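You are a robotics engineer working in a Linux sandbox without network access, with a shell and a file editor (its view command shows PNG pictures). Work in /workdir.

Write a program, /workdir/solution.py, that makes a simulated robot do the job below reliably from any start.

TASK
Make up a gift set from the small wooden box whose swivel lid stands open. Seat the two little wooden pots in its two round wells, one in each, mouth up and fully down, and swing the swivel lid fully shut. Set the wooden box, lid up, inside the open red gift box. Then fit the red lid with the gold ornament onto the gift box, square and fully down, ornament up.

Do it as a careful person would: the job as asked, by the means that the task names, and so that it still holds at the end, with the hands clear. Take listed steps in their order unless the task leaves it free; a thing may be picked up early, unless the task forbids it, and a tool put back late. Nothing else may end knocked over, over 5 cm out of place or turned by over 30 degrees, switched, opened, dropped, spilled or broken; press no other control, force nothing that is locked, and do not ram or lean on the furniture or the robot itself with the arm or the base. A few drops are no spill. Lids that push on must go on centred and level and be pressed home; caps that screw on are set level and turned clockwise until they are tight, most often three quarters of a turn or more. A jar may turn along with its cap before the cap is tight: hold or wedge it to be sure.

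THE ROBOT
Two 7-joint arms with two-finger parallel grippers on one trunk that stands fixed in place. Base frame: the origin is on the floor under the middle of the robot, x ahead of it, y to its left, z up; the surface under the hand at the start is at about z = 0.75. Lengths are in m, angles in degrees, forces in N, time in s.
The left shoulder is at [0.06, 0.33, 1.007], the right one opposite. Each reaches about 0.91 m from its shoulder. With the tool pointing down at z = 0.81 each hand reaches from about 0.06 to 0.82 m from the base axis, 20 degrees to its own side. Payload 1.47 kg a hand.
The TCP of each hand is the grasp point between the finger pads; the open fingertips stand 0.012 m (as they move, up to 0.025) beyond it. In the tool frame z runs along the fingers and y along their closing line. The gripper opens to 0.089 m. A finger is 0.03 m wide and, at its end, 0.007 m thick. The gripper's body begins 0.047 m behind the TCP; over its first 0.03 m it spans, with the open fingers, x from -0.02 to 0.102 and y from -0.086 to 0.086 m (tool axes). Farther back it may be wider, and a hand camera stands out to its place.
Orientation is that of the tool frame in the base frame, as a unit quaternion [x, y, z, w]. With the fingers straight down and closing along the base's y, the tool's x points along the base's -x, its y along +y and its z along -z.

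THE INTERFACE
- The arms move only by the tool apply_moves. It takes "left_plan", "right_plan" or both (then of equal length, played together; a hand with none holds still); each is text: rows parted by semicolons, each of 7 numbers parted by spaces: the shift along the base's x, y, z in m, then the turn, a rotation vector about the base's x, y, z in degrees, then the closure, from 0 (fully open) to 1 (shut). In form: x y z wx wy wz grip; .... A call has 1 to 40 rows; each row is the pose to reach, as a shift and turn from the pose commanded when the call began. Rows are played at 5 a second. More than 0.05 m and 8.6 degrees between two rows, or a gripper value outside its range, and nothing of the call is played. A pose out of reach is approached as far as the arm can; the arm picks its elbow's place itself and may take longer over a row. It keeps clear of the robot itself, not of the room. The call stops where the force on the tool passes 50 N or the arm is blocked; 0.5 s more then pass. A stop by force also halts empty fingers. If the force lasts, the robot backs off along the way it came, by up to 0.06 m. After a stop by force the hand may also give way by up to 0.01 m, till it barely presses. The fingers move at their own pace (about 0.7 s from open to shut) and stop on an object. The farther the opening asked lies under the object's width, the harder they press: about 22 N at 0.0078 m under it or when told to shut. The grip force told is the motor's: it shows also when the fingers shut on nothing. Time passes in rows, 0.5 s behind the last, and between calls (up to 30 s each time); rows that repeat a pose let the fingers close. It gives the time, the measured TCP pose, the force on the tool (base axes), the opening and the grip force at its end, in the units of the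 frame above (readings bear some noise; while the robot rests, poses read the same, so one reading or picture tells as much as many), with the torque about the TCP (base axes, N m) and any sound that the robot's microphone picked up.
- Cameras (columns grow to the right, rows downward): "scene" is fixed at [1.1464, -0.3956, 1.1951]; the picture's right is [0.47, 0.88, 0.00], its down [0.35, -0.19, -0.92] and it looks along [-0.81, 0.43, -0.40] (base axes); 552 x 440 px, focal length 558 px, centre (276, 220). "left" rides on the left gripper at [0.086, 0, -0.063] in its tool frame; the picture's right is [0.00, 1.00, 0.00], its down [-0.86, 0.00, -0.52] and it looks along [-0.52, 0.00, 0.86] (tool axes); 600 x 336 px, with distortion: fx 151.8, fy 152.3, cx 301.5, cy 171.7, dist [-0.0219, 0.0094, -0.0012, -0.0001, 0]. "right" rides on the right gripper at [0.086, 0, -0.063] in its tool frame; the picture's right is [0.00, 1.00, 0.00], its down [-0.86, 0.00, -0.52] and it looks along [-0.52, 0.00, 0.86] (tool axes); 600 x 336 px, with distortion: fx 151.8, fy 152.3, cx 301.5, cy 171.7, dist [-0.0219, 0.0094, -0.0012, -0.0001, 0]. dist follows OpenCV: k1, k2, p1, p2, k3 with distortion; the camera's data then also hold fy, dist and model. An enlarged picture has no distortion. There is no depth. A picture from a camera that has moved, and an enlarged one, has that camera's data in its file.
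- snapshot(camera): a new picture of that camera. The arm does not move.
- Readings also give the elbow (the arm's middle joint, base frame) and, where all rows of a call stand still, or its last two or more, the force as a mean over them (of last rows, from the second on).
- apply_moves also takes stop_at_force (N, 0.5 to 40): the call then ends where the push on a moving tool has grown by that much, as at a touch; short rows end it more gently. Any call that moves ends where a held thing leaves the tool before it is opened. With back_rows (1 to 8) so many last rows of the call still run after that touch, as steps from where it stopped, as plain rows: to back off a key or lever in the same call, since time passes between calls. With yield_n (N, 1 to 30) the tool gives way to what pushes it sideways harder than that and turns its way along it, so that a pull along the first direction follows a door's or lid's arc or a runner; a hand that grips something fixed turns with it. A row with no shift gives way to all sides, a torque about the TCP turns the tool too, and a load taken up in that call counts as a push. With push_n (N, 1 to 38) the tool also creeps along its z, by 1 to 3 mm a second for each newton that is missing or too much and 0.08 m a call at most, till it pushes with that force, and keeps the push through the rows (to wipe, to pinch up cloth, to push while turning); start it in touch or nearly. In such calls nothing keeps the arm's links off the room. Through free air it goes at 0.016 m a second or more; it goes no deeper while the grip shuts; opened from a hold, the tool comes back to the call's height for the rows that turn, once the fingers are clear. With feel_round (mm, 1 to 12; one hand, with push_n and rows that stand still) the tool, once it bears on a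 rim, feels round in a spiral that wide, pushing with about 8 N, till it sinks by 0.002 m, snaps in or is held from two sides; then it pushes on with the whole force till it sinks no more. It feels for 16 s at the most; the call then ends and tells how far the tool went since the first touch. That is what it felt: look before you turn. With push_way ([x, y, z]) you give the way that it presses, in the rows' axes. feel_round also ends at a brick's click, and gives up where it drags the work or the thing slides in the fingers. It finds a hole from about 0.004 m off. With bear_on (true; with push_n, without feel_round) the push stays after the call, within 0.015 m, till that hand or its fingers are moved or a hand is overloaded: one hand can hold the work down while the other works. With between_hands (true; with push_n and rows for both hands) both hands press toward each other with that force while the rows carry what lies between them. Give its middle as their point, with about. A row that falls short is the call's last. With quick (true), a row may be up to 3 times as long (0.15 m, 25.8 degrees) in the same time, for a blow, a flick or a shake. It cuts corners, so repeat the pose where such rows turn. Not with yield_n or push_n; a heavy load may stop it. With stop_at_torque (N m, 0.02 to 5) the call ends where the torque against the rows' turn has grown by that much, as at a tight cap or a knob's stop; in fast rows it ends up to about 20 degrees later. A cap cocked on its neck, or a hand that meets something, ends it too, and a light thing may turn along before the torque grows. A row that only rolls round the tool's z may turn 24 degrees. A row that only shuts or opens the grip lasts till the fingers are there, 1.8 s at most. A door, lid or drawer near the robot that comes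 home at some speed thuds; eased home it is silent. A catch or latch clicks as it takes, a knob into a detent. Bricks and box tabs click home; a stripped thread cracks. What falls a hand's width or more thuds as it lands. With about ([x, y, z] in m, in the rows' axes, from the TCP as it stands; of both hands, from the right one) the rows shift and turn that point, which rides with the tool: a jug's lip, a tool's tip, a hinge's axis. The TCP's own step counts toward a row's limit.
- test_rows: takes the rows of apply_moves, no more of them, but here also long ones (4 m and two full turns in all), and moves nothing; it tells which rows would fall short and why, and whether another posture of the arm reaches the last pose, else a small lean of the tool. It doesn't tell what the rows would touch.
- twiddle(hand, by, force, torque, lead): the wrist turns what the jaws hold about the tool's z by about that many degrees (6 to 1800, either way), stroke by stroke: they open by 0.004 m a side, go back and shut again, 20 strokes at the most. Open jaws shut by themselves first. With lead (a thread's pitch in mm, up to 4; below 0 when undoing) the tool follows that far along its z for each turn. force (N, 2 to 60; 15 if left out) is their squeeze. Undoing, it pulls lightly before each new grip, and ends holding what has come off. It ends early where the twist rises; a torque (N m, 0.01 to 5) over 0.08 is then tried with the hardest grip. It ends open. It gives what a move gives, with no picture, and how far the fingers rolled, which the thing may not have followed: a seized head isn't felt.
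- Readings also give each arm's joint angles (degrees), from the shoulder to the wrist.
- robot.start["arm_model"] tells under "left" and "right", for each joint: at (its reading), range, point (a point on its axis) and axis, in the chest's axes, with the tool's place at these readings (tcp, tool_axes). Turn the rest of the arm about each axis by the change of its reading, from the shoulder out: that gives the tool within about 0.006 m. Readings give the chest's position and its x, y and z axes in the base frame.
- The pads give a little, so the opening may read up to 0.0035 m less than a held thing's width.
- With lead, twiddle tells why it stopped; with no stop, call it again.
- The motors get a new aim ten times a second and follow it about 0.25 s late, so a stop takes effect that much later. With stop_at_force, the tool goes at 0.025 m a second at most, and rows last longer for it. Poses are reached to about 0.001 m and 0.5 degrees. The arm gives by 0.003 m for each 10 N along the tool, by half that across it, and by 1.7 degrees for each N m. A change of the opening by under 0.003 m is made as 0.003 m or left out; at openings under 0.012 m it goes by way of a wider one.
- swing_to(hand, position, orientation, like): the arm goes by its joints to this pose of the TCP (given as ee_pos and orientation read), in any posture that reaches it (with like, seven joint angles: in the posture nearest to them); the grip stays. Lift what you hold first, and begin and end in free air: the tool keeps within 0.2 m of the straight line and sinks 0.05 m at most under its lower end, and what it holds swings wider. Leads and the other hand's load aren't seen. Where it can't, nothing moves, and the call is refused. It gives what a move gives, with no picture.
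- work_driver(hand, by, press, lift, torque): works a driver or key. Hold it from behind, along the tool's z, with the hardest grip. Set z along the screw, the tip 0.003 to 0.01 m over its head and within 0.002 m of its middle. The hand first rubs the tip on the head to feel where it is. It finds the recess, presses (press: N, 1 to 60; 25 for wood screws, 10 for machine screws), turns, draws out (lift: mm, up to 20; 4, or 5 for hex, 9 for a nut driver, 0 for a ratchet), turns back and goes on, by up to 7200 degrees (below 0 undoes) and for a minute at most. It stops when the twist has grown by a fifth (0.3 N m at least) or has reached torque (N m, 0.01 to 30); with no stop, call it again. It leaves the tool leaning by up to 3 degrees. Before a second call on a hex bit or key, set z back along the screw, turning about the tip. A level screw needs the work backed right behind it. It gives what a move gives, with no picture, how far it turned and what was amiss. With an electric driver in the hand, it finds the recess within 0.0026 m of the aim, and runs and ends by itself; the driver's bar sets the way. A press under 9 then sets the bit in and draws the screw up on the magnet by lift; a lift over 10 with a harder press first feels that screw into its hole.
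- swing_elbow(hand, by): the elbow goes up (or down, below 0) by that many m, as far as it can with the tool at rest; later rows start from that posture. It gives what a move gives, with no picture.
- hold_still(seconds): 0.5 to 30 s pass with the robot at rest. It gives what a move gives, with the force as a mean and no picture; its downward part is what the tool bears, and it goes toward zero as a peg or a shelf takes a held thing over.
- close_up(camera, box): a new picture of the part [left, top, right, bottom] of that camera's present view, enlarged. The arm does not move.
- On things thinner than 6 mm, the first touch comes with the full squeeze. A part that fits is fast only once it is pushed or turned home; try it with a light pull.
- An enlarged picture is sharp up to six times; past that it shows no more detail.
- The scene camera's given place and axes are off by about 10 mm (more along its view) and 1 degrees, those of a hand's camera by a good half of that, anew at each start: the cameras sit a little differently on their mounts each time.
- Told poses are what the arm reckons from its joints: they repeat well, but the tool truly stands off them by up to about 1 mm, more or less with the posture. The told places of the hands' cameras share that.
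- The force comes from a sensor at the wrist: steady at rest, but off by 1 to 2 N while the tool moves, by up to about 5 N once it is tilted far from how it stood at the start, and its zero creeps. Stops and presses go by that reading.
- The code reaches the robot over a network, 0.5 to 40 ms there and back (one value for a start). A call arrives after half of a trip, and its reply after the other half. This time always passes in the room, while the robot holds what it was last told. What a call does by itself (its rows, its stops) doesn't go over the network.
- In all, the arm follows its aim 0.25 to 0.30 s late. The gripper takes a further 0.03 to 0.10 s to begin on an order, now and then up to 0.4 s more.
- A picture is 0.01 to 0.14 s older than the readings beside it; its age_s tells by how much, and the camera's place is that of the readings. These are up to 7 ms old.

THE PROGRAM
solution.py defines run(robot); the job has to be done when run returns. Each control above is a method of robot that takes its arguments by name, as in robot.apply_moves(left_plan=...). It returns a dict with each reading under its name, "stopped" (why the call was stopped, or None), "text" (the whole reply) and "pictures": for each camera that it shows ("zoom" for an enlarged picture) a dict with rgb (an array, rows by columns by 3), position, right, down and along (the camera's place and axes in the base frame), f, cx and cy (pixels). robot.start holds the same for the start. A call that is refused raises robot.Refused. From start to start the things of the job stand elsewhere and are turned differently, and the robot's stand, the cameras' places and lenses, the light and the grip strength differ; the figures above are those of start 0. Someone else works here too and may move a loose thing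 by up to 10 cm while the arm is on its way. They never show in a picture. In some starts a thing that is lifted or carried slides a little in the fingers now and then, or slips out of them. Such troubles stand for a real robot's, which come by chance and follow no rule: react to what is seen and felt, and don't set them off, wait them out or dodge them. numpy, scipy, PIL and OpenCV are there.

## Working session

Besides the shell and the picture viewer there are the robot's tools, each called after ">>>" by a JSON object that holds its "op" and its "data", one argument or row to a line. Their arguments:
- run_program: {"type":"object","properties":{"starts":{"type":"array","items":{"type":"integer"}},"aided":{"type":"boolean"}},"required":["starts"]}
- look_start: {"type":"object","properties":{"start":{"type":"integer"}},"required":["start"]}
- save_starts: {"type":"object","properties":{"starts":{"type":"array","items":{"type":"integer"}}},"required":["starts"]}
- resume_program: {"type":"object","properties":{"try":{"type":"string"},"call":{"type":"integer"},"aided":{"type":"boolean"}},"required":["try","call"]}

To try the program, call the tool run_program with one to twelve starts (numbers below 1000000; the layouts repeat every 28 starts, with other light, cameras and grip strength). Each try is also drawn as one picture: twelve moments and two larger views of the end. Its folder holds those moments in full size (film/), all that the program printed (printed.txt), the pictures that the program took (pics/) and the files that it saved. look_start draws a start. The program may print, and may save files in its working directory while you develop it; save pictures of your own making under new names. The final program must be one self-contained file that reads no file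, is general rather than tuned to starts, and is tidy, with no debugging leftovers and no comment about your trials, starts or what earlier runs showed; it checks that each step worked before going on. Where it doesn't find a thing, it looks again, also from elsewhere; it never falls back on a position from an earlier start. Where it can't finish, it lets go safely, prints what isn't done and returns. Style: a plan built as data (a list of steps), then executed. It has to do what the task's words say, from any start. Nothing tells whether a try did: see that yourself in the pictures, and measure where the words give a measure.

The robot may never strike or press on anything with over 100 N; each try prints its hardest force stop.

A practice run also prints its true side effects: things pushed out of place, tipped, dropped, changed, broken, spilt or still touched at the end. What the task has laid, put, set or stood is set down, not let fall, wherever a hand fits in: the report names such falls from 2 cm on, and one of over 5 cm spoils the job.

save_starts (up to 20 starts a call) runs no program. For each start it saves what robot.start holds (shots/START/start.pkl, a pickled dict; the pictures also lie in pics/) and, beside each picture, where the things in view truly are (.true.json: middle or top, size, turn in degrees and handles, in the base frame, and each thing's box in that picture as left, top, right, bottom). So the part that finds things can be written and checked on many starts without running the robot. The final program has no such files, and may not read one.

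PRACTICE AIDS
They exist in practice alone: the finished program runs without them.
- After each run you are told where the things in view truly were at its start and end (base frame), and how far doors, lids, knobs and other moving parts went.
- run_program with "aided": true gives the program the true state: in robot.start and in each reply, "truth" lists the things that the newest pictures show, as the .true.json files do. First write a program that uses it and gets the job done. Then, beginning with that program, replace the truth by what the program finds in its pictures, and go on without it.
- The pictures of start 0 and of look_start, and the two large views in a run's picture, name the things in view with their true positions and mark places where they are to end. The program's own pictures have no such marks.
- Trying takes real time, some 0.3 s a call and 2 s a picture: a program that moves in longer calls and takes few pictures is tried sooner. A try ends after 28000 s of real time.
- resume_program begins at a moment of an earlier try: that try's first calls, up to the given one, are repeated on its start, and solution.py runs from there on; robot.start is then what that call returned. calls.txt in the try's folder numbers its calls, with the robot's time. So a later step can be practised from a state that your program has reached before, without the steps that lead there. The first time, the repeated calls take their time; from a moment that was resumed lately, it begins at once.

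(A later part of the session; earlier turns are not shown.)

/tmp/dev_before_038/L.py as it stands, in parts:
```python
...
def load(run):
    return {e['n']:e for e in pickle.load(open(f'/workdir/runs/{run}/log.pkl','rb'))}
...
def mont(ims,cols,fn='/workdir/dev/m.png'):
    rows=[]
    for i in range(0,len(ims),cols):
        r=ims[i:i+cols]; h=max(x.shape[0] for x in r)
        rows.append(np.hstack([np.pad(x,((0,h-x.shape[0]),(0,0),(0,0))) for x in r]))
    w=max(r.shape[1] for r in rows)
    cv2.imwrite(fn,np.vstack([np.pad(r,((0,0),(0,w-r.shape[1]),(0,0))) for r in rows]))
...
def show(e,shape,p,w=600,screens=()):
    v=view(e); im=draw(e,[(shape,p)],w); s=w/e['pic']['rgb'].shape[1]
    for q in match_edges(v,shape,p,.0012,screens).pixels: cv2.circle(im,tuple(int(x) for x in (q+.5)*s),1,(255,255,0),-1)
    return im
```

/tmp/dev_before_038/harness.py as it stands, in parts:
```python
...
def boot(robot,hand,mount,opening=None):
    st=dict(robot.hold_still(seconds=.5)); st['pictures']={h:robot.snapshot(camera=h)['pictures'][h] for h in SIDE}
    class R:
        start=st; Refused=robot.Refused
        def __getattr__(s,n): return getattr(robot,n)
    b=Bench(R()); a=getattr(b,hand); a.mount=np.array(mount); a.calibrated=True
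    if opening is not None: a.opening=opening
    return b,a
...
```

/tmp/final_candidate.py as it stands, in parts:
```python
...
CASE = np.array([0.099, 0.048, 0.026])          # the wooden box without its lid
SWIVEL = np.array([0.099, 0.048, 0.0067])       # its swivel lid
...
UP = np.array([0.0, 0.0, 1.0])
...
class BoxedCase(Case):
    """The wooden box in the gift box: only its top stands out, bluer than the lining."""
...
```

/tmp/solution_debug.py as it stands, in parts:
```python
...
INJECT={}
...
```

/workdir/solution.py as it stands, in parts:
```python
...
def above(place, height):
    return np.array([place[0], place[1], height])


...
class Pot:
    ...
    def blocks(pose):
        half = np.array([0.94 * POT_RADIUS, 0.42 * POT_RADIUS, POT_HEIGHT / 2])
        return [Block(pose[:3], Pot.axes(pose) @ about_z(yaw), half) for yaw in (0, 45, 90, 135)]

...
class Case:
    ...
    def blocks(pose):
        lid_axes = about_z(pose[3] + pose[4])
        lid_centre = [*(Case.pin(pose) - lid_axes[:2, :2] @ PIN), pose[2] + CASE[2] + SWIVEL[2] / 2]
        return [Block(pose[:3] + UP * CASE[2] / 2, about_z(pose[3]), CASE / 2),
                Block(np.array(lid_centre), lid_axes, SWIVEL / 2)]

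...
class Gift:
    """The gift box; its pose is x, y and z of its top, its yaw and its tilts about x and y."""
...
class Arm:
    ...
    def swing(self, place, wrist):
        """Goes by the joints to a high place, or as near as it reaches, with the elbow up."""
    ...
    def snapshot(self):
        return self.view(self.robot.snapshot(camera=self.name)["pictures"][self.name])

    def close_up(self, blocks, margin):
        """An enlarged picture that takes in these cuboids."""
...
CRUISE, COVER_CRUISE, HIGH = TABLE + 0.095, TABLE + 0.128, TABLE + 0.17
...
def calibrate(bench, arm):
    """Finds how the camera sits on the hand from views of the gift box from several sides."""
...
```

```bash
cd /workdir; sed -n 301,600p dev/p6_task.py; cat dev/p7_plan.py
```

```text
def topple(bench, arm, way):
    bench.travel(arm, above(way[0].place, CRUISE), way[0].yaw, 0.0)
    descend(arm, way[0])
    arm.feel(way[1].place)
    arm.rise(CRUISE)


def sight_pot_and_well(bench, arm):
    """Measures, in one picture, the wooden box and how the pot sits in the fingers."""
    view = arm.close_up(Case.blocks(bench.case)[:1] + arm.held(), 0.008)
    guesses = [np.array([*(arm.held()[0].centre + arm.axes @ (x, 0, z)), 0, 0])
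               for x, z in product((0, -0.005, 0.005), (0, 0.004))]
    pot = max((fit([view], WholePot, guess, [0, 1, 2], 0.003) for guess in guesses), key=merit)
    if pot.share < 0.55:
        raise Trouble("the pot does not sit level between the fingers")
    arm.hold(NAMES[Pot], 2 * POT_RADIUS, Pot.blocks(pot.pose))
    case = fit([view], Case, bench.case, [0, 1, 3], 0.005, bench.screens(arm, bench.case))
    if case.share > 0.5 and case.count > 40 and distance(case.pose, bench.case) < 0.006:
        bench.case = case.pose
    else:
        arm.rise(arm.carry_height())
        bench.look_at_case(arm)


def seat_pot(bench, arm, index):
    def plan():
        return way_to_well(arm, bench.case, index, bench.obstacles(bench.case))

    def over_well(gap):
        return above(Case.well(bench.case, index) - station.axes @ arm.load.blocks[0].centre,
                     station.place[2] + gap)

    if not bench.pots:
        raise Trouble("no loose pot is known")
    make_room(bench, arm)
    bench.pots.sort(key=lambda pot: not way_to_pot(arm, pot, bench.obstacles(pot)))
    way = plan()
    for _ in range(8):
        if bench.pots[0][4]:
            turn_pot_over(bench, arm)
        else:
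            pick_pot(bench, arm, arm.wrist(way[0].place, way[0].yaw) if way else None)
        if arm.load:
            break
    else:
        raise Trouble("a pot cannot be stood mouth up")
    station = approach(bench, arm, plan, partial(sight_pot_and_well, bench))[0]
    for _ in range(3):
        if arm.feel(over_well(0.008), station.axes):
            raise Trouble("the pot met something above its well")
        sight_pot_and_well(bench, arm)
        if distance(over_well(0), arm.aim) > 0.012:
            raise Trouble("the wooden box has been moved")
        if distance(over_well(0), arm.aim) < 0.002:
            break
    arm.feel(over_well(0), station.axes, step=0.002, force=3)
    if arm.position[2] > over_well(0.003)[2]:
        raise Trouble("the pot does not enter its well")
    arm.release(0.007)
    press_into_well(bench, arm, index)
    if index not in bench.seated:
        raise Trouble("the pot does not stand mouth up on the floor of its well")


def press_into_well(bench, arm, index):
    """Levels a pot in a well with the shut fingertips and checks it; tells if one is there."""
    well = Case.well(bench.case, index) + UP * fingertip(0)
    seated = well[2] - CASE[2] + WELL_FLOOR + POT_HEIGHT
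    arm.rise(well[2] + 0.016)
    arm.opening = 0.0
    arm.move(above(well, arm.aim[2]))
    axes = arm.aim_axes
    for twist in (25, -25, 25, -25, 0):
        arm.feel(above(well, seated - 0.006), axes, step=0.002, force=5)
        if arm.position[2] < seated + 0.001 or not twist:
            break
        angles = twist * np.sin(np.linspace(0, 2 * np.pi, 24))
        arm.play([(arm.aim, about_z(angle) @ axes) for angle in angles], push_n=4)
        arm.move(above(well, arm.position[2] + 0.005), axes)
    filled, down = arm.position[2] > seated - 0.004, arm.position[2] < seated + 0.0025
    arm.rise(CRUISE)
    arm.set_opening(CASE[1] + GAPE)
    view = arm.close_up(Case.blocks(bench.case)[:1], 0.012)
    bench.look_at_case(arm, view, free=(0, 1, 3))
    bench.seated.discard(index)
    if filled and down and is_seated(view, bench.case, index):
        bench.seated.add(index)
    return filled


def study_case(bench, arm):
    approach(bench, arm, lambda: way_over(bench, arm, bench.case), bench.look_at_case,
             CASE[1] + GAPE)


def inspect_case(bench, arm):
    """Looks at the wooden box from nearby and, if it is open, counts the wells that hold a pot."""
    study_case(bench, arm)
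    filled = 0
    for index in (0, 1):
        way = way_to_well(arm, bench.case, index, bench.obstacles(bench.case))
        if way and bench.case[4] > 80:
            bench.travel(arm, above(way[0].place, CRUISE), way[0].yaw)
            filled += press_into_well(bench, arm, index)
    return filled


# ------------------------------------------------------------ the wooden box
def pick_case(bench, arm, near_wrist):
    def look(arm):
        was_shut = bench.is_shut()
        bench.look_at_case(arm)
        if was_shut and not bench.is_shut():
            raise Trouble("the swivel lid stands ajar")

    way = reach_for(bench, arm, Case,
                    lambda: way_to_case(arm, bench.case, bench.obstacles(bench.case), near_wrist),
                    look, CASE[1] + GAPE)
    descend(arm, way[0])
    arm.pick_up(NAMES[Case], CASE[1], Case.blocks(bench.case))


def make_room(bench, arm):
    """Brings the wooden box elsewhere if it or its lid is too close to something."""
    for _ in range(3):
        if is_workable(bench, arm, bench.case):
            return
        if way_to_case(arm, bench.case, bench.obstacles(bench.case)):
            pick_case(bench, arm, near_wrist=180)
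            bench.case = put_aside(bench, arm, partial(is_workable, bench, arm, margin=0.003))
            bench.look_at_case(arm)
        elif way_to_case(arm, bench.case, bench.obstacles(bench.case, *bench.pots)):
            return  # Only pots are in the way, and they are about to be taken.
        else:
            draw_out(bench, arm, Case)
            study_case(bench, arm)


def shut_case(bench, arm):
    make_room(bench, arm)
    way = approach(bench, arm, lambda: way_to_shut(arm, bench.case, bench.obstacles(bench.case)),
                   bench.look_at_case, SWIVEL[1] + GAPE)
    descend(arm, way[0])
    arm.pinch("swivel lid", SWIVEL[1])
    try:
        # The box would turn along with its lid if it were not pressed onto the table.
        arm.play([(station.place, station.axes) for station in way[:1] * 3 + way], push_n=5)
    finally:
        arm.set_opening(SWIVEL[1] + GAPE)
    arm.rise(CRUISE)
    arm.set_opening(OPENING)
    bench.case = np.array([*bench.case[:4], 0])
    bench.look_at_case(arm)


def pack_case(bench, arm):
    # A wooden box that has dropped in is set down afresh, wherever the fingers fit round it.
    bench.case_set_down = (bench.in_gift(bench.case)
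                           and not way_to_case(arm, bench.case, bench.obstacles(bench.case)))
    if bench.case_set_down:
        return
    pick_case(bench, arm, near_wrist=140)
    station = approach(bench, arm, lambda: way_into_gift(bench, arm), bench.look_at_gift)[0]
    body = arm.load.blocks[0]
    if not stand_load(arm, station):
        raise Trouble("the wooden box met something on its way down")
    bench.case_set_down = True
    bench.case = np.array([*(station.place + station.axes @ body.centre)[:2], TABLE + GIFT_FLOOR,
                           yaw_of(station.axes @ body.axes), 0])
    arm.opening = OPENING
    arm.rise(HIGH)
    view = arm.close_up(Gift.blocks(bench.gift), 0.015)
    bench.look_at_gift(arm, view)
    bench.look_at_case(arm, view)
    if not bench.in_gift(bench.case):
        raise Trouble("the wooden box does not stand in the gift box")


# --------------------------------------------------------------- the red lid
def pose_of(block):
    """The pose of a cuboid as the Gift and Cover shapes take it."""
    yaw = yaw_of(block.axes)
    return np.array([*block.world(UP * block.half), yaw,
                     *turn_vector(block.axes @ about_z(-yaw))[:2]])


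def sight_cover_and_gift(bench, arm):
    """Measures, in one picture, the gift box and how its lid sits in the fingers."""
    view = arm.close_up(arm.held() + Gift.blocks(bench.gift), 0.01)
    cover = fit_red(view, Cover, pose_of(arm.held()[0]), (0.004, 0.014), pinned=arm.axes[:, 1])
    if not cover:
        raise Trouble("the red lid is not to be made out in the hand")
    arm.hold(NAMES[Cover], KNOB_WIDTH, Cover.blocks(cover.pose))
    if np.hypot(*cover.pose[4:]) > 12:
        raise Trouble("the red lid hangs askew in the fingers")
    bench.look_at_gift(arm, view)


def fit_cover(bench, arm):
    def home():
        """The lid's cuboid when it is fully down, turned the way round that suits the wrist."""
        yaw = yaw_of(downward(covering_yaw(arm, bench.gift)) @ arm.load.blocks[0].axes)
        top = above(bench.gift, TABLE + GIFT[2] + COVER_SHEET)
        return Cover.blocks(np.array([*top, yaw + wrap(bench.gift[3] - yaw, 180), 0, 0]))[0]

    def plan():
        """A hover from where the camera sees the rim past the lid."""
        goal = Station.of(*arm.pose_for(home()))
        way = [Station(above(goal.place[:2] + 0.034 * heading(goal.yaw), COVER_CRUISE), goal.yaw),
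               goal._replace(place=above(goal.place, COVER_CRUISE))]
        return way if all(arm.reaches(*station) for station in way) else None

    way = reach_for(bench, arm, Cover, lambda: way_to_cover(bench, arm), bench.look_at_cover,
                    KNOB_WIDTH + GAPE, bench.cover[2] + 0.085)
    if bench.is_covered():
        return
    descend(arm, way[0])
    arm.pinch(NAMES[Cover], KNOB_WIDTH)
    # The fingers have drawn the knob midway between them.
    across = arm.axes[:2, 1]
    bench.cover[:2] -= across * (across @ (bench.cover[:2] - arm.position[:2]))
    if bench.cover[2] == TABLE + COVER[2]:
        bench.look_at_cover(arm)
    cover, bench.cover = bench.cover, None
    arm.pick_up(NAMES[Cover], KNOB_WIDTH, Cover.blocks(cover))
    for hook in (False, True, True, True):
        approach(bench, arm, plan, partial(sight_cover_and_gift, bench))
        goal = home()
        if lower_cover(arm, goal, hook):
            break
    else:
        raise Trouble("the red lid does not go over the rim")
    arm.feel(arm.aim - UP * 0.008, step=0.001, force=8)
    arm.release(0.016)
    arm.rise(COVER_CRUISE)
    bench.cover = pose_of(goal)
    bench.look_at_cover(arm)


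def lower_cover(arm, home, hook):
    """Lowers the lid over the rim, if asked by hooking one corner first; tells if it is down."""
    depth = COVER[2] - COVER_SHEET
    corner = home.axes @ (*np.sign(home.local(SHOULDER[arm.name])[:2]), 0)

    def pose(lift, shift=0.0, tilt=0.0):
        axes = turn(tilt * np.cross(UP, unit(corner))) @ home.axes
        mouth = home.centre + UP * (lift - COVER[2] / 2) + shift * corner
        return arm.pose_for(Block(mouth + axes[:, 2] * COVER[2] / 2, axes, home.half))

    if hook:
        arm.move(*pose(depth + 0.012, 0.003, 3))
        stations = [(depth + 0.0015, 0.003, 3), (depth + 0.0015, -0.003, 3),
                    (depth + 0.0015, -0.002, 3), (depth - 0.004, -0.002), (0.006, -0.002),
                    (-0.004, -0.002)]
    else:
        arm.move(*pose(depth + 0.008))
        stations = [(depth - 0.004,), (0.006,), (-0.004,)]
    for station in stations:
        if arm.feel(*pose(*station), step=0.003 if station[0] == 0.006 else 0.0012, force=3):
            break
    return arm.position[2] < pose(0.008)[0][2]


# ------------------------------------------------------------------ the plan
# survey finds the things that the action needs; done tells whether the step holds.
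Step = namedtuple("Step", "title hand survey action done")
ATTEMPTS = 7
PLAN = [
    Step("seat a pot in the well by the pin", "right", survey_wooden_things,
         partial(seat_pot, index=0), partial(Bench.has_pot, index=0)),
    Step("seat a pot in the other well", "right", survey_wooden_things,
         partial(seat_pot, index=1), partial(Bench.has_pot, index=1)),
    Step("swing the swivel lid shut", "right", survey_wooden_things, shut_case, Bench.is_shut),
    Step("set the wooden box in the gift box", "right", survey_wooden_things,
         pack_case, Bench.is_packed),
    Step("fit the red lid on the gift box", "left", survey_red_things, fit_cover, Bench.is_covered),
]


def ready_arm(bench, name, swapped=False):
    arm = bench.take_arm(name, swapped)
    if not arm.calibrated:
        calibrate(bench, arm)
    return arm


def attempt(bench, title, action):
    """Does an action; returns the trouble that ended it, or None."""
    try:
        action()
    except (Trouble, bench.robot.Refused) as trouble:
        print(f"{title}: {trouble}")
        return trouble
    return None


def empty_hands(bench, for_other_hand):
    means = [hand_over] * for_other_hand + [put_aside, let_go]
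    for arm, action in product((bench.left, bench.right), means):
        if arm.load:
            attempt(bench, f"set down the {arm.load.name}", partial(action, bench, arm))


def execute(bench, plan):
    """Works at the first step that does not hold, until all do; returns the steps left undone."""
    attempts, surveyed, swapped = Counter(), None, False
    while True:
        first = next((i for i, step in enumerate(plan) if not step.done(bench)), None)
        if first is None and surveyed:
            return []
        step = plan[-1 if first is None else first]
        if attempts[step.title] >= ATTEMPTS:
            return plan[plan.index(step):]
        if surveyed is step.survey:
            trouble = attempt(bench, step.title,
                              lambda: step.action(bench, ready_arm(bench, step.hand, swapped)))
            attempts[step.title] += 1
            swapped = isinstance(trouble, NoWay) and not swapped
            empty_hands(bench, isinstance(trouble, NoWay))
            if not trouble:
                continue
        trouble = attempt(bench, step.title,
                          lambda: step.survey(bench, ready_arm(bench, step.hand)))
        attempts[step.title] += 3 * bool(trouble)
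        surveyed = None if trouble else step.survey


def run(robot):
    bench = Bench(robot)
    undone = execute(bench, PLAN)
    for arm in (bench.left, bench.right):
        attempt(bench, f"withdraw the {arm.name} hand", arm.park)
    print("Not done: " + "; ".join(step.title for step in undone) if undone
          else "The gift set is made up.")
```

```bash
cd /workdir; ls runs/043_start94 runs/043_start94/pics runs/043_start94/film; cat runs/043_start94/printed.txt; cut -c1-170 runs/043_start94/calls.txt | head -300
```

```text
runs/043_start94:
calls.txt
film
film.png
pics
printed.txt
solution.py

runs/043_start94/film:
00_0s.png
01_19s.png
02_52s.png
03_70s.png
04_98s.png
05_124s.png
06_138s.png
07_163s.png
08_194s.png
09_231s.png
10_291s.png
11_330s.png

runs/043_start94/pics:
000_left.json
000_left.png
000_right.json
000_right.png
000_scene.json
000_scene.png
003_right.json
003_right.png
006_right.json
006_right.png
008_right.json
008_right.png
011_zoom.json
011_zoom.png
013_zoom.json
013_zoom.png
015_zoom.json
015_zoom.png
018_zoom.json
018_zoom.png
020_zoom.json
020_zoom.png
023_right.json
023_right.png
026_right.json
026_right.png
028_right.json
028_right.png
031_zoom.json
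031_zoom.png
041_right.json
041_right.png
043_right.json
043_right.png
046_right.json
046_right.png
049_zoom.json
049_zoom.png
052_zoom.json
052_zoom.png
060_zoom.json
060_zoom.png
069_zoom.json
069_zoom.png
073_zoom.json
073_zoom.png
088_zoom.json
088_zoom.png
090_zoom.json
090_zoom.png
096_zoom.json
096_zoom.png
098_zoom.json
098_zoom.png
109_zoom.json
109_zoom.png
111_zoom.json
111_zoom.png
118_zoom.json
118_zoom.png
120_zoom.json
120_zoom.png
130_zoom.json
130_zoom.png
134_zoom.json
134_zoom.png
142_zoom.json
142_zoom.png
145_zoom.json
145_zoom.png
154_right.json
154_right.png
156_right.json
156_right.png
159_right.json
159_right.png
161_zoom.json
161_zoom.png
164_zoom.json
164_zoom.png
166_zoom.json
166_zoom.png
176_right.json
176_right.png
178_right.json
178_right.png
180_right.json
180_right.png
182_zoom.json
182_zoom.png
185_zoom.json
185_zoom.png
186_right.json
186_right.png
188_zoom.json
188_zoom.png
189_right.json
189_right.png
193_right.json
193_right.png
196_right.json
196_right.png
198_right.json
198_right.png
200_zoom.json
200_zoom.png
203_zoom.json
203_zoom.png
204_right.json
204_right.png
seat a pot in the well by the pin: the wooden box slipped out of the fingers
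set the wooden box in the gift box: the wooden box slipped out of the fingers
set the wooden box in the gift box: the wooden box slipped out of the fingers
set the wooden box in the gift box: the wooden box is not where it was
set the wooden box in the gift box: the wooden box is not where it was
Not done: set the wooden box in the gift box; fit the red lid on the gift box
1 2.4 s swing_to
2 4.5 s swing_to
3 4.5 s snapshot
4 6.0 s swing_to
5 6.0 s snapshot
6 7.4 s swing_to
7 7.4 s snapshot
8 13.5 s swing_to
9 13.6 s close_up
10 15.4 s swing_to
11 15.4 s close_up
12 17.4 s swing_to
13 17.4 s close_up
14 18.8 s swing_to
15 18.8 s close_up
16 20.2 s swing_to
17 20.2 s close_up
18 21.5 s apply_moves
19 22.6 s swing_to
20 22.6 s snapshot
21 24.8 s swing_to
22 24.8 s snapshot
23 26.3 s swing_to
24 26.3 s snapshot
25 46.4 s apply_moves
26 46.4 s close_up
27 50.3 s apply_moves
28 51.7 s apply_moves
29 53.4 s apply_moves
30 54.4 s hold_still
31 56.6 s apply_moves
32 59.4 s swing_to
33 60.8 s apply_moves
34 60.8 s snapshot
35 63.0 s swing_to
36 63.1 s snapshot
37 64.6 s swing_to
38 64.6 s snapshot
39 70.4 s swing_to
40 70.4 s close_up
41 84.4 s apply_moves
42 84.4 s close_up
43 85.2 s apply_moves
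44 86.5 s apply_moves
45 92.7 s apply_moves
46 94.3 s apply_moves
47 95.5 s apply_moves
48 97.0 s apply_moves
49 97.0 s close_up
50 98.2 s apply_moves
51 99.3 s apply_moves
52 104.7 s apply_moves
53 106.3 s apply_moves
54 107.5 s apply_moves
55 108.8 s apply_moves
56 108.8 s close_up
57 117.0 s apply_moves
58 118.8 s apply_moves
59 118.8 s close_up
60 122.7 s apply_moves
61 123.8 s apply_moves
62 125.6 s apply_moves
63 126.5 s apply_moves
64 127.2 s apply_moves
65 130.8 s apply_moves
66 132.9 s apply_moves
67 134.0 s hold_still
68 135.5 s apply_moves
69 136.7 s apply_moves
70 138.0 s apply_moves
71 138.1 s close_up
72 140.2 s apply_moves
73 140.2 s close_up
74 144.2 s apply_moves
75 145.6 s apply_moves
76 146.9 s apply_moves
77 148.7 s apply_moves
78 148.7 s close_up
79 150.2 s apply_moves
80 150.2 s close_up
81 151.9 s apply_moves
82 153.4 s apply_moves
83 154.6 s apply_moves
84 155.4 s apply_moves
85 156.5 s apply_moves
86 160.1 s apply_moves
87 161.3 s apply_moves
88 162.7 s apply_moves
89 162.7 s close_up
90 164.5 s apply_moves
91 164.6 s close_up
92 165.3 s apply_moves
93 169.4 s apply_moves
94 170.6 s apply_moves
95 172.2 s apply_moves
96 174.1 s apply_moves
97 174.2 s close_up
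98 175.6 s apply_moves
99 175.7 s close_up
100 177.3 s apply_moves
101 178.8 s apply_moves
102 180.0 s apply_moves
103 180.8 s apply_moves
104 181.9 s apply_moves
105 185.6 s apply_moves
106 186.8 s apply_moves
107 188.2 s apply_moves
108 188.2 s close_up
109 193.7 s apply_moves
110 197.9 s apply_moves
111 197.9 s close_up
112 200.7 s apply_moves
113 202.1 s apply_moves
114 207.3 s apply_moves
115 208.9 s apply_moves
116 210.0 s apply_moves
117 211.4 s apply_moves
118 211.4 s close_up
119 212.4 s apply_moves
120 213.8 s apply_moves
121 213.8 s close_up
122 217.8 s apply_moves
123 219.2 s apply_moves
124 220.8 s apply_moves
125 221.8 s hold_still
126 223.4 s apply_moves
127 226.5 s swing_to
128 227.8 s apply_moves
129 227.9 s snapshot
130 230.1 s swing_to
131 230.1 s snapshot
132 231.5 s swing_to
133 231.5 s snapshot
134 237.2 s swing_to
135 237.2 s close_up
136 252.3 s apply_moves
137 252.3 s close_up
138 253.4 s apply_moves
139 253.4 s close_up
140 258.3 s apply_moves
141 259.4 s apply_moves
142 261.2 s apply_moves
143 263.8 s apply_moves
144 264.8 s hold_still
145 266.1 s apply_moves
146 268.6 s swing_to
147 270.0 s apply_moves
148 270.0 s snapshot
149 272.2 s swing_to
150 272.3 s snapshot
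151 273.6 s swing_to
152 273.7 s snapshot
153 278.5 s swing_to
154 278.5 s close_up
155 290.6 s apply_moves
156 290.6 s close_up
157 290.7 s snapshot
158 295.7 s apply_moves
159 295.8 s close_up
160 295.8 s snapshot
161 299.0 s apply_moves
162 303.4 s swing_to
163 304.8 s apply_moves
164 304.8 s snapshot
165 306.2 s swing_to
166 306.2 s snapshot
167 307.6 s swing_to
168 307.6 s snapshot
169 313.2 s swing_to
170 313.2 s close_up
171 324.8 s apply_moves
172 324.9 s close_up
173 324.9 s snapshot
174 327.7 s apply_moves
175 330.3 s swing_to
```

View /workdir/runs/043_start94/film.png

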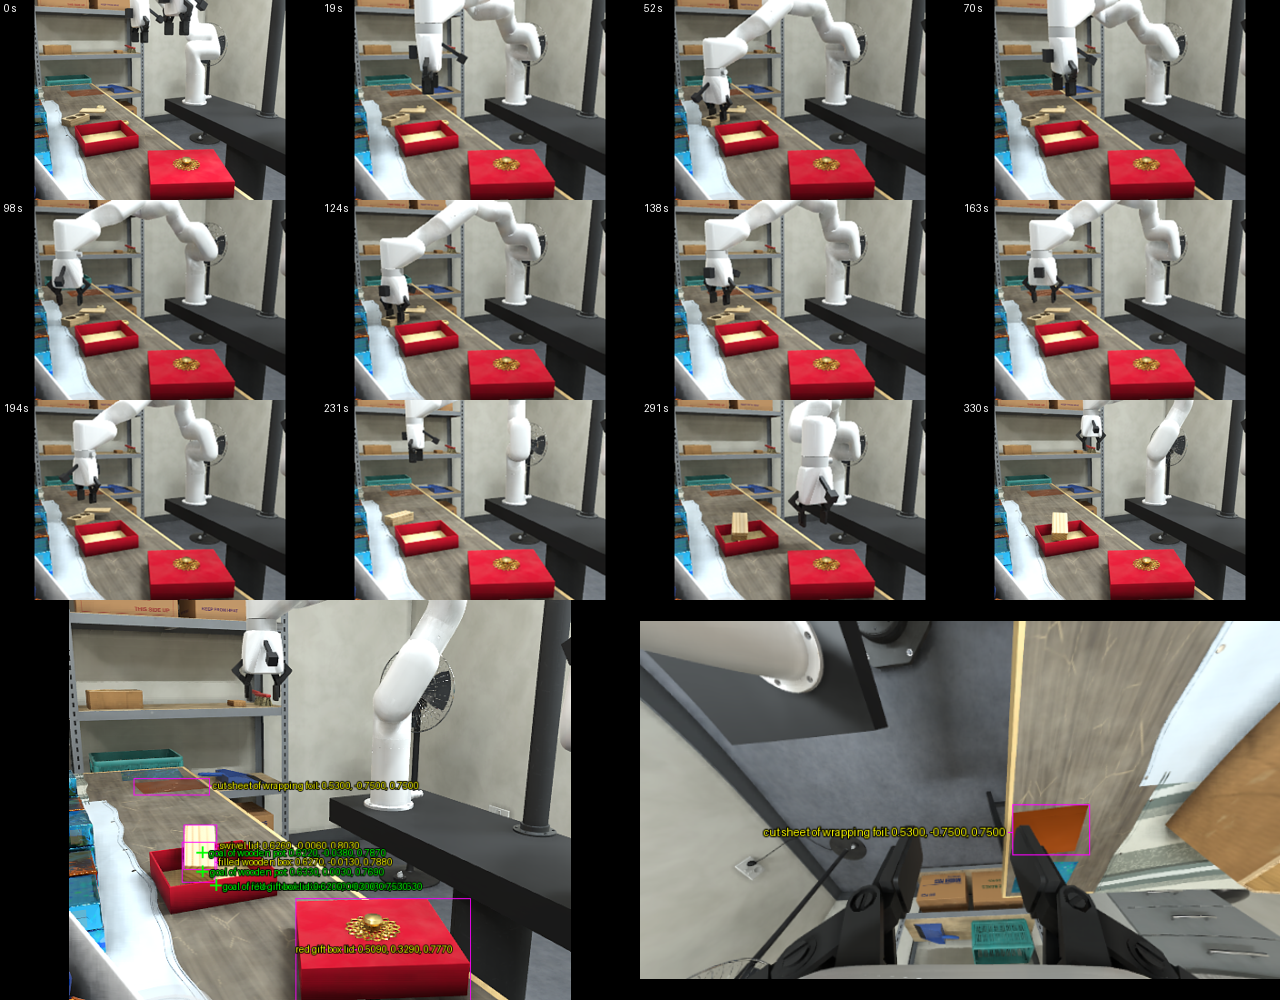

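```bash
cd /workdir; cat dev/L.py; cat dev/harness.py; cat dev/p9_debug.py; cat dev/build.sh; cat dev/ed.py
```

```text
import sys,pickle; sys.path.insert(0,'/workdir/dev')
from gift import *
import gift
def load(run):
    return {e['n']:e for e in pickle.load(open(f'/workdir/runs/{run}/log.pkl','rb'))}
def view(e):
    m=0.0015 if e['cal'] else 0.006
    return View(e['pic'],e['mount'],[b.grown(m) for b in hand_blocks(e['pos'],e['axes'],e['width'])[:6]])
def draw(e,items=(),w=420):
    v=view(e); im=np.array(e['pic']['rgb'])[...,::-1].copy(); s=w/im.shape[1]
    im=cv2.resize(im,None,fx=s,fy=s,interpolation=cv2.INTER_AREA)
    for shape,pose in items:
        o=shape.outline(pose,v.eye)
        for p in v.project(o.points[(o.weight>0)&v.shows(o.points)]): cv2.circle(im,tuple(int(round(x)) for x in (p+.5)*s-.5),1,(0,255,0),-1)
    cv2.putText(im,str(e['n']),(3,14),0,.5,(0,255,255),1); return im
def mont(ims,cols,fn='/workdir/dev/m.png'):
    rows=[]
    for i in range(0,len(ims),cols):
        r=ims[i:i+cols]; h=max(x.shape[0] for x in r)
        rows.append(np.hstack([np.pad(x,((0,h-x.shape[0]),(0,0),(0,0))) for x in r]))
    w=max(r.shape[1] for r in rows)
    cv2.imwrite(fn,np.vstack([np.pad(r,((0,0),(0,w-r.shape[1]),(0,0))) for r in rows]))
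def truth(e,name): return [t for t in e['truth'] or [] if t['name']==name and 'centre' in t and t['centre'][0]<.8]
np.set_printoptions(suppress=True,linewidth=170,precision=4)
def show(e,shape,p,w=600,screens=()):
    v=view(e); im=draw(e,[(shape,p)],w); s=w/e['pic']['rgb'].shape[1]
    for q in match_edges(v,shape,p,.0012,screens).pixels: cv2.circle(im,tuple(int(x) for x in (q+.5)*s),1,(255,255,0),-1)
    return im

import pickle
LOG=[]
def boot(robot,hand,mount,opening=None):
    st=dict(robot.hold_still(seconds=.5)); st['pictures']={h:robot.snapshot(camera=h)['pictures'][h] for h in SIDE}
    class R:
        start=st; Refused=robot.Refused
        def __getattr__(s,n): return getattr(robot,n)
    b=Bench(R()); a=getattr(b,hand); a.mount=np.array(mount); a.calibrated=True
    if opening is not None: a.opening=opening
    return b,a
def true(robot,cam,name,near):
    return min((t for t in robot.snapshot(camera=cam)['truth'] if t['name']==name and 'centre' in t),key=lambda t:distance(t['centre'],near))


# ---- practice wrapper
import pickle, traceback, time as _time
_run = run
INJECT={}
class _Spy:
    def __init__(s, r):
        s._r=r; s.start=r.start; s.Refused=r.Refused; s.log=[]; s.f=open('trace.txt','w'); s.n=0; s.tr={}
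        s.rng=np.random.default_rng(int(np.asarray(r.start['pictures']['left']['rgb']).sum())); s.left=dict(INJECT)
    def inject(s,st,kw):
        h='left' if 'left_plan' in kw else 'right'; a=getattr(_B[0],h)
        if st[-2:]!=['approach','travel'] or not a.load or not s.left.get(a.load.name): return None
        rows=[r.split() for r in kw[h+'_plan'].split(';')]
        if np.linalg.norm(np.array(rows[-1][:2],float))<.05: return None
        s.left[a.load.name]-=1; f=s.rng.uniform(.45,1); R=np.array(rows,float); g=R[0,6]; R0=np.vstack([[0]*6+[g],R]); x=f*len(R)
        T=[*range(1,int(x)+1),x]; R=np.array([[np.interp(t,range(len(R0)),c) for c in R0.T] for t in T]); o=R[-1].copy(); o[6]=max(g-.25,0)
        P=lambda R:'; '.join(' '.join('%.5f'%v for v in r) for r in R)
        s._r.apply_moves(**{h+'_plan':P([*R,o,o])}); rep=dict(s._r.apply_moves(**{h+'_plan':P([[0]*6+[g]]*2)})); s.n+=2
        rep['stopped']='injected'; rep['text']+='\nINJECTED left the tool'; return rep
    def __getattr__(s, name):
        def call(**kw):
            st=[f.name for f in traceback.extract_stack()[:-1]]; st=[n for n in st[st.index('run')+2:] if n not in('execute','attempt','<lambda>','play','follow','ready_arm','hover')]
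            rep=s.inject(st,kw) if INJECT and name=='apply_moves' else None
            if rep is None: rep=getattr(s._r,name)(**kw); s.n+=1
            h=kw.get('hand') or kw.get('camera') or ('left' if 'left_plan' in kw else 'right')
            if rep.get('pictures'):
                a=getattr(_B[0],h); b=_B[0]
                s.log.append(dict(n=s.n,st=st,hand=h,pic=list(rep['pictures'].values())[0],truth=rep.get('truth'),pos=a.position,axes=a.axes,width=a.width,mount=a.mount,cal=a.calibrated,held=[tuple(x) for x in a.held()],gift=b.gift,cover=b.cover,case=b.case,pots=list(b.pots),front=b.front,back=b.back))
                print(s.n,name,'>'.join(st),file=s.f)
                for t in rep.get('truth') or []:
                    if t['name'] in('wooden pot','swivel lid','filled wooden box','red gift box lid','red gift box') and 'centre' in t and t['centre'][0]<0.8:
                        k=(t['name'],tuple(t['centre']),t.get('yaw'),t.get('tilt'),t.get('now'))
                        if k not in s.tr: s.tr[k]=1; print('      T',*k,'rel',np.round((t['centre']-a.position)@a.axes*1e3,1) if a.load else '',file=s.f)
            else:
                snd=[l[:90] for l in rep['text'].split('\n') if not l.startswith(('left_','right_','chest','clock','left joints','right joints'))]
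                print(s.n,rep['clock'],'>'.join(st),rep[h+'_ee_pos'],'yaw %.1f'%yaw_of(Rotation.from_quat(rep[h+'_orientation']).as_matrix()),'w',rep[h+'_width'],'j3/7',rep[h+'_joint angles'][2],rep[h+'_joint angles'][6],*snd,file=s.f)
            s.f.flush(); return rep
        return call
_B=[]
DRAW=0
if DRAW:
    _rf=reach_for; _done=set()
    def reach_for(bench,arm,shape,*a):
        pose=bench.pots[0] if shape is Pot else bench.case if shape is Case else bench.cover
        k=(shape,len(bench.seated))
        if k not in _done and pose[0]>bench.front+(.22 if shape is Cover else .16) and k!=(Case,0):
            _done.add(k); b=bench.back
            if shape is not Cover: bench.back=max(skin(shape.blocks(pose))[:,0].max()+.002,pose[0]+.025)
            print('forced draw',NAMES[shape])
            try:
                draw_out(bench,arm,shape)
            except NoWay: print('no way')
            finally: bench.back=b
        return _rf(bench,arm,shape,*a)
    _mr=make_room
    def make_room(bench,arm):
        if 'first' not in _done:
            _done.add('first'); study_case(bench,arm); b=bench.back; bench.back=max(skin(Case.blocks(bench.case))[:,0].max()+.002,bench.case[0]+.025); print('forced open draw')
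            try: draw_out(bench,arm,Case)
            except NoWay: print('no way')
            finally: bench.back=b
            study_case(bench,arm)
        _mr(bench,arm)
def run(robot):
    global fit
    spy=_Spy(robot); init=Bench.__init__; f0=fit
    def i2(self,r): _B.append(self); init(self,r)
    Bench.__init__=i2
    def f2(views,shape,pose,*a,**k):
        o=f0(views,shape,pose,*a,**k)
        if not any(f.name.startswith(('search','is_seated')) for f in traceback.extract_stack()) and (shape not in(Mouth,WholePot) or o.share<.8):
            print('      fit',shape.__name__,np.round(o.pose[:3],4),np.round(o.pose[3:],1),'%.2f'%o.share,o.count,'d',np.round((o.pose-pose)[:3]*1e3,1),np.round(o.mount,4) if k.get('calibrate') else '',file=spy.f)
        return o
    fit=f2
    try: _run(spy)
    finally:
        spy.f.close(); pickle.dump(spy.log,open('log.pkl','wb')); print('cpu %.0f'%_time.process_time())
#!/bin/bash
cd /workdir; cat dev/p[1-8]_*.py > dev/gift.py; cp dev/gift.py solution.py; [ "$1" = debug ] && cat dev/p9_debug.py >> solution.py; python3 -c "exec(open('solution.py').read())"; wc -l solution.py
def sub(f,a,b,n=1):
    f='/workdir/dev/'+F[f]; s=open(f).read(); assert a in s,(f,a); open(f,'w').write(s.replace(a,b) if n==0 else s.replace(a,b,n))
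def between(f,a,b,new):
    f='/workdir/dev/'+F[f]; s=open(f).read(); i=s.index(a); j=s.index(b,i) if b else len(s); open(f,'w').write(s[:i]+new+s[j:])
F={1:'p1_head.py',2:'p2_vision.py',3:'p3_search.py',4:'p4_arm.py',5:'p5_bench.py',6:'p6_task.py',7:'p7_plan.py',9:'p9_debug.py'}
```

```bash
cd /workdir; for d in runs/*; do n=$(grep -c "slipped" $d/printed.txt 2>/dev/null); inj=$(grep -c "^INJECT={}" $d/solution.py); dbg=$(grep -c "^INJECT" $d/solution.py); if [ "$n" != "0" ] && [ -n "$n" ] && [ "$inj" = "$dbg" ]; then echo $d $(grep slipped $d/printed.txt | sed 's/ slipped out of the fingers//; s/seat a pot in the//; s/set the wooden box in the gift box/pack/; s/fit the red lid on the gift box/fit/' | tr '\n' '|'); fi; done; ls runs | wc -l; ls runs | cut -c1-3 | uniq -c | tr '\n' ' '
```

```text
runs/011_start1 well by the pin: the pot|
runs/022_start0 fit: the red lid|
runs/023_start7 fit: the red lid|
runs/024_start10 well by the pin: the pot| other well: the pot|
runs/024_start16 fit: the red lid|
runs/025_start25 other well: the pot| other well: the pot|
runs/025_start29 set down the wooden box: the wooden box| well by the pin: the wooden box|
runs/027_start28 raise Trouble(f"the {name}")|<run_path>.Trouble: the c|
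runs/028_start29 pack: the wooden box|
runs/028_start33 well by the pin: the wooden box|
runs/028_start35 pack: the wooden box|
runs/028_start38 fit: the red lid|
runs/030_start54 well by the pin: the pot|pack: the wooden box|
runs/037_start71 fit: the red lid|
runs/042_start77 pack: the wooden box|
runs/043_start91 other well: the pot|fit: the red lid|
runs/043_start94 well by the pin: the wooden box|pack: the wooden box|pack: the wooden box|
160
      1 003       1 004       1 005       1 006       1 007       1 008       1 009       8 010       2 011       1 012       1 013       6 014       1 015       1 016       3 017       3 018       1 019       1 020       1 021       4 022       6 023      12 024      12 025       1 026       1 027      12 028       8 029      12 030       3 031       1 032       1 033       1 034       1 035       4 036      12 037       1 038       3 039       3 040       2 041      12 042      12 043 
```

```bash
cd /workdir; python3 - <<'E'
import sys; sys.path.insert(0,'dev')
from L import *
ims=[]
for n in ['142_zoom','145_zoom','154_right','161_zoom','164_zoom','166_zoom','176_right','182_zoom','185_zoom']:
    im=cv2.imread(f'runs/043_start94/pics/{n}.png'); s=420/im.shape[1]; im=cv2.resize(im,None,fx=s,fy=s,interpolation=cv2.INTER_AREA); cv2.putText(im,n,(3,14),0,.5,(0,255,255),1); ims.append(im)
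mont(ims,3)
E
```

```text
(no output)
```

View /workdir/dev/m.png

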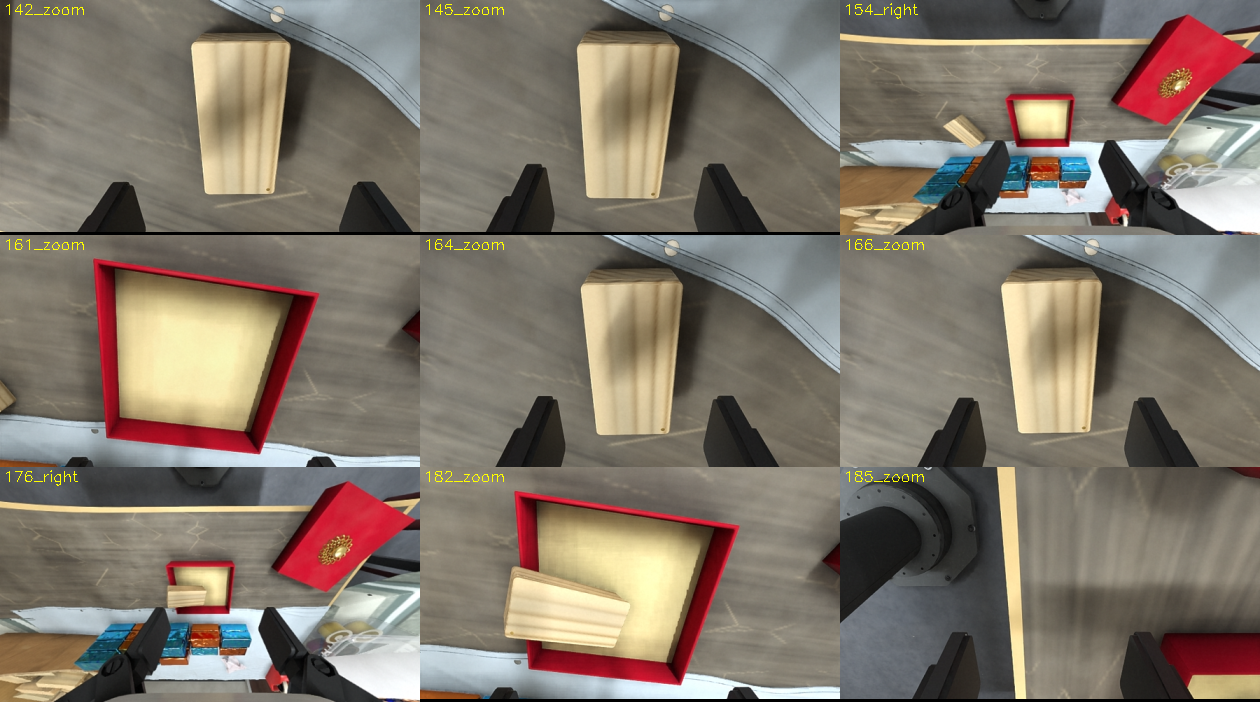

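```bash
cd /workdir; cp -r dev /tmp/dev_043; bash dev/build.sh >/dev/null; cat dev/harness.py >> solution.py; cat >> solution.py <<'E'
def run(robot):
    b,a=boot(robot,'right',np.zeros(6)); a.calibrated=False
    b.left.parked=True
    calibrate(b,a); print(b.gift,a.mount)
    log=[]
    for dx,dy,z,w in ((0,0,HIGH,25),(0,-0.06,HIGH,25),(0,0,HIGH,100),(-0.04,0,HIGH,160),(0,-.08,HIGH,100),(0,0,HIGH+.04,100),(0,0,HIGH+.04,25)):
        a.swing(above(b.gift[:2]+(dx,dy),z),w)
        v=a.close_up(Gift.blocks(b.gift),0.08)
        tr=robot.snapshot(camera='right')['truth']
        log.append(dict(n=len(log),pic=v.picture,truth=tr,pos=a.position,axes=a.axes,width=a.width,mount=a.mount,cal=True,gift=b.gift))
    for t in tr:
        if 'wooden' in t['name'] or 'swivel' in t['name']: print(t)
    pickle.dump(log,open('log.pkl','wb'))
E
```

```text
(no output)
```

>>> {"op": "resume_program", "data": {
  "try": "043_start94",
  "call": 154,
  "aided": true
}}

```text
start 94: the program ran to its end; ended at 310 s after 41 calls; force stops 0; side effects: none; picture: runs/044_start94/film.png
truly, at the start (base frame, m): wooden pot middle [0.539, -0.359, 0.758], turned 81.0 degrees; pin end well top [0.651, -0.219, 0.752], turned 35.0 degrees; wooden pot middle [0.514, -0.101, 0.758], turned 150.0 degrees; free end well top [0.689, -0.193, 0.752], turned 35.0 degrees; swivel lid middle [0.596, -0.246, 0.78], turned to 120.0 degrees (shut 0.0, open 135.0); filled wooden box middle [0.67, -0.206, 0.763], turned 35.0 degrees; red gift box top [0.62, 0.03, 0.753], turned 90.0 degrees; red gift box lid middle [0.509, 0.329, 0.777], turned 159.0 degrees; red gift box middle [0.62, 0.03, 0.77], turned 90.0 degrees
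truly, at the end (base frame, m): pin end well top [0.622, -0.038, 0.787], turned 74.0 degrees; free end well top [0.633, 0.003, 0.769], turned 74.0 degrees; swivel lid middle [0.626, -0.006, 0.803], turned to 0.9 degrees (shut 0.0, open 135.0); filled wooden box middle [0.627, -0.013, 0.788], turned 74.0 degrees; red gift box top [0.62, 0.03, 0.753], turned 90.0 degrees; red gift box lid middle [0.509, 0.329, 0.777], turned 159.0 degrees; red gift box middle [0.62, 0.03, 0.77], turned 90.0 degrees; wrapped parcel middle [0.81, 0.035, 0.801], turned 91.0 degrees; wrapped parcel middle [0.806, -0.081, 0.834], turned 92.0 degrees; wrapped parcel middle [0.806, -0.08, 0.801], turned 92.0 degrees; wrapped parcel middle [0.81, 0.033, 0.767], turned 90.0 degrees; wrapped parcel middle [0.813, 0.142, 0.801], turned 89.0 degrees; wrapped parcel middle [0.804, -0.079, 0.767], turned 93.0 degrees; wrapped parcel middle [0.864, 0.03, 0.801], turned 91.0 degrees; wrapped parcel middle [0.811, 0.14, 0.767], turned 89.0 degrees; wrapped parcel middle [0.866, -0.077, 0.834], turned 91.0 degrees
truly, parts that move: swivel lid turns from 0 (shut) to 135 (open) degrees: 120 at the start, -0 to 120.4 on the way, 0.9 at the end; swivel lid turns from 0 (shut) to 135 (open) degrees: 120 at the start, 120 to 120 on the way, 120 at the end; swivel lid turns from 0 (shut) to 135 (open) degrees: 0 at the start, 0 to 0 on the way, 0 at the end; swivel lid turns from 0 (shut) to 135 (open) degrees: 120.3 at the start, 120.3 to 120.3 on the way, 120.3 at the end; swivel lid turns from 0 (shut) to 135 (open) degrees: 0.1 at the start, 0.1 to 0.1 on the way, 0.1 at the end; swivel lid turns from 0 (shut) to 135 (open) degrees: 0.9 at the start, 0.9 to 0.9 on the way, 0.9 at the end
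[6.19104708e-01 3.05434161e-02 7.90000000e-01 9.01246981e+01
 0.00000000e+00 0.00000000e+00] [-0.00379137  0.00671668  0.00599213  0.47091225 -0.06549432  0.20846597]
{'name': 'wooden pot', 'centre': [0.622, -0.032, 0.794], 'size': [0.033, 0.033, 0.017], 'yaw': 164.0, 'tilt': 24, 'foot_top_z': [0.778, 0.81]}
{'name': 'wooden pot', 'centre': [0.634, 0.008, 0.776], 'size': [0.033, 0.033, 0.017], 'yaw': 161.0, 'tilt': 24, 'foot_top_z': [0.759, 0.792]}
{'name': 'swivel lid', 'centre': [0.626, -0.006, 0.803], 'handles': [[0.635, 0.027, 0.789]], 'moves': 'turns', 'axis': [0.0, 0.41, 0.91], 'pivot': [0.635, -0.052, 0.82], 'now': 0.9, 'shut_open': [0.0, 135.0]}
{'name': 'filled wooden box', 'centre': [0.627, -0.013, 0.788], 'size': [0.099, 0.048, 0.026], 'yaw': 74.0, 'tilt': 24, 'foot_top_z': [0.754, 0.822]}
```

```bash
cd /workdir; tail -5 solution.py; bash dev/build.sh; cmp solution.py /tmp/final_candidate.py && echo restored; ls runs/044_start94; python3 - <<'E'
import sys; sys.path.insert(0,'dev')
from L import *
L=load('044_start94')
class LeaningCase(Cover):
    size, tones = CASE + UP * SWIVEL[2], BoxedCase.tones
true=np.array([0.626,-0.006+.0014,0.803+.003,75,-24.2,0])
ims=[show(e,LeaningCase,true,420) for e in L.values()]
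mont(ims,3)
E
```

```text
        tr=robot.snapshot(camera='right')['truth']
        log.append(dict(n=len(log),pic=v.picture,truth=tr,pos=a.position,axes=a.axes,width=a.width,mount=a.mount,cal=True,gift=b.gift))
    for t in tr:
        if 'wooden' in t['name'] or 'swivel' in t['name']: print(t)
    pickle.dump(log,open('log.pkl','wb'))
1897 solution.py
restored
calls.txt
film
film.png
log.pkl
pics
printed.txt
solution.py
```

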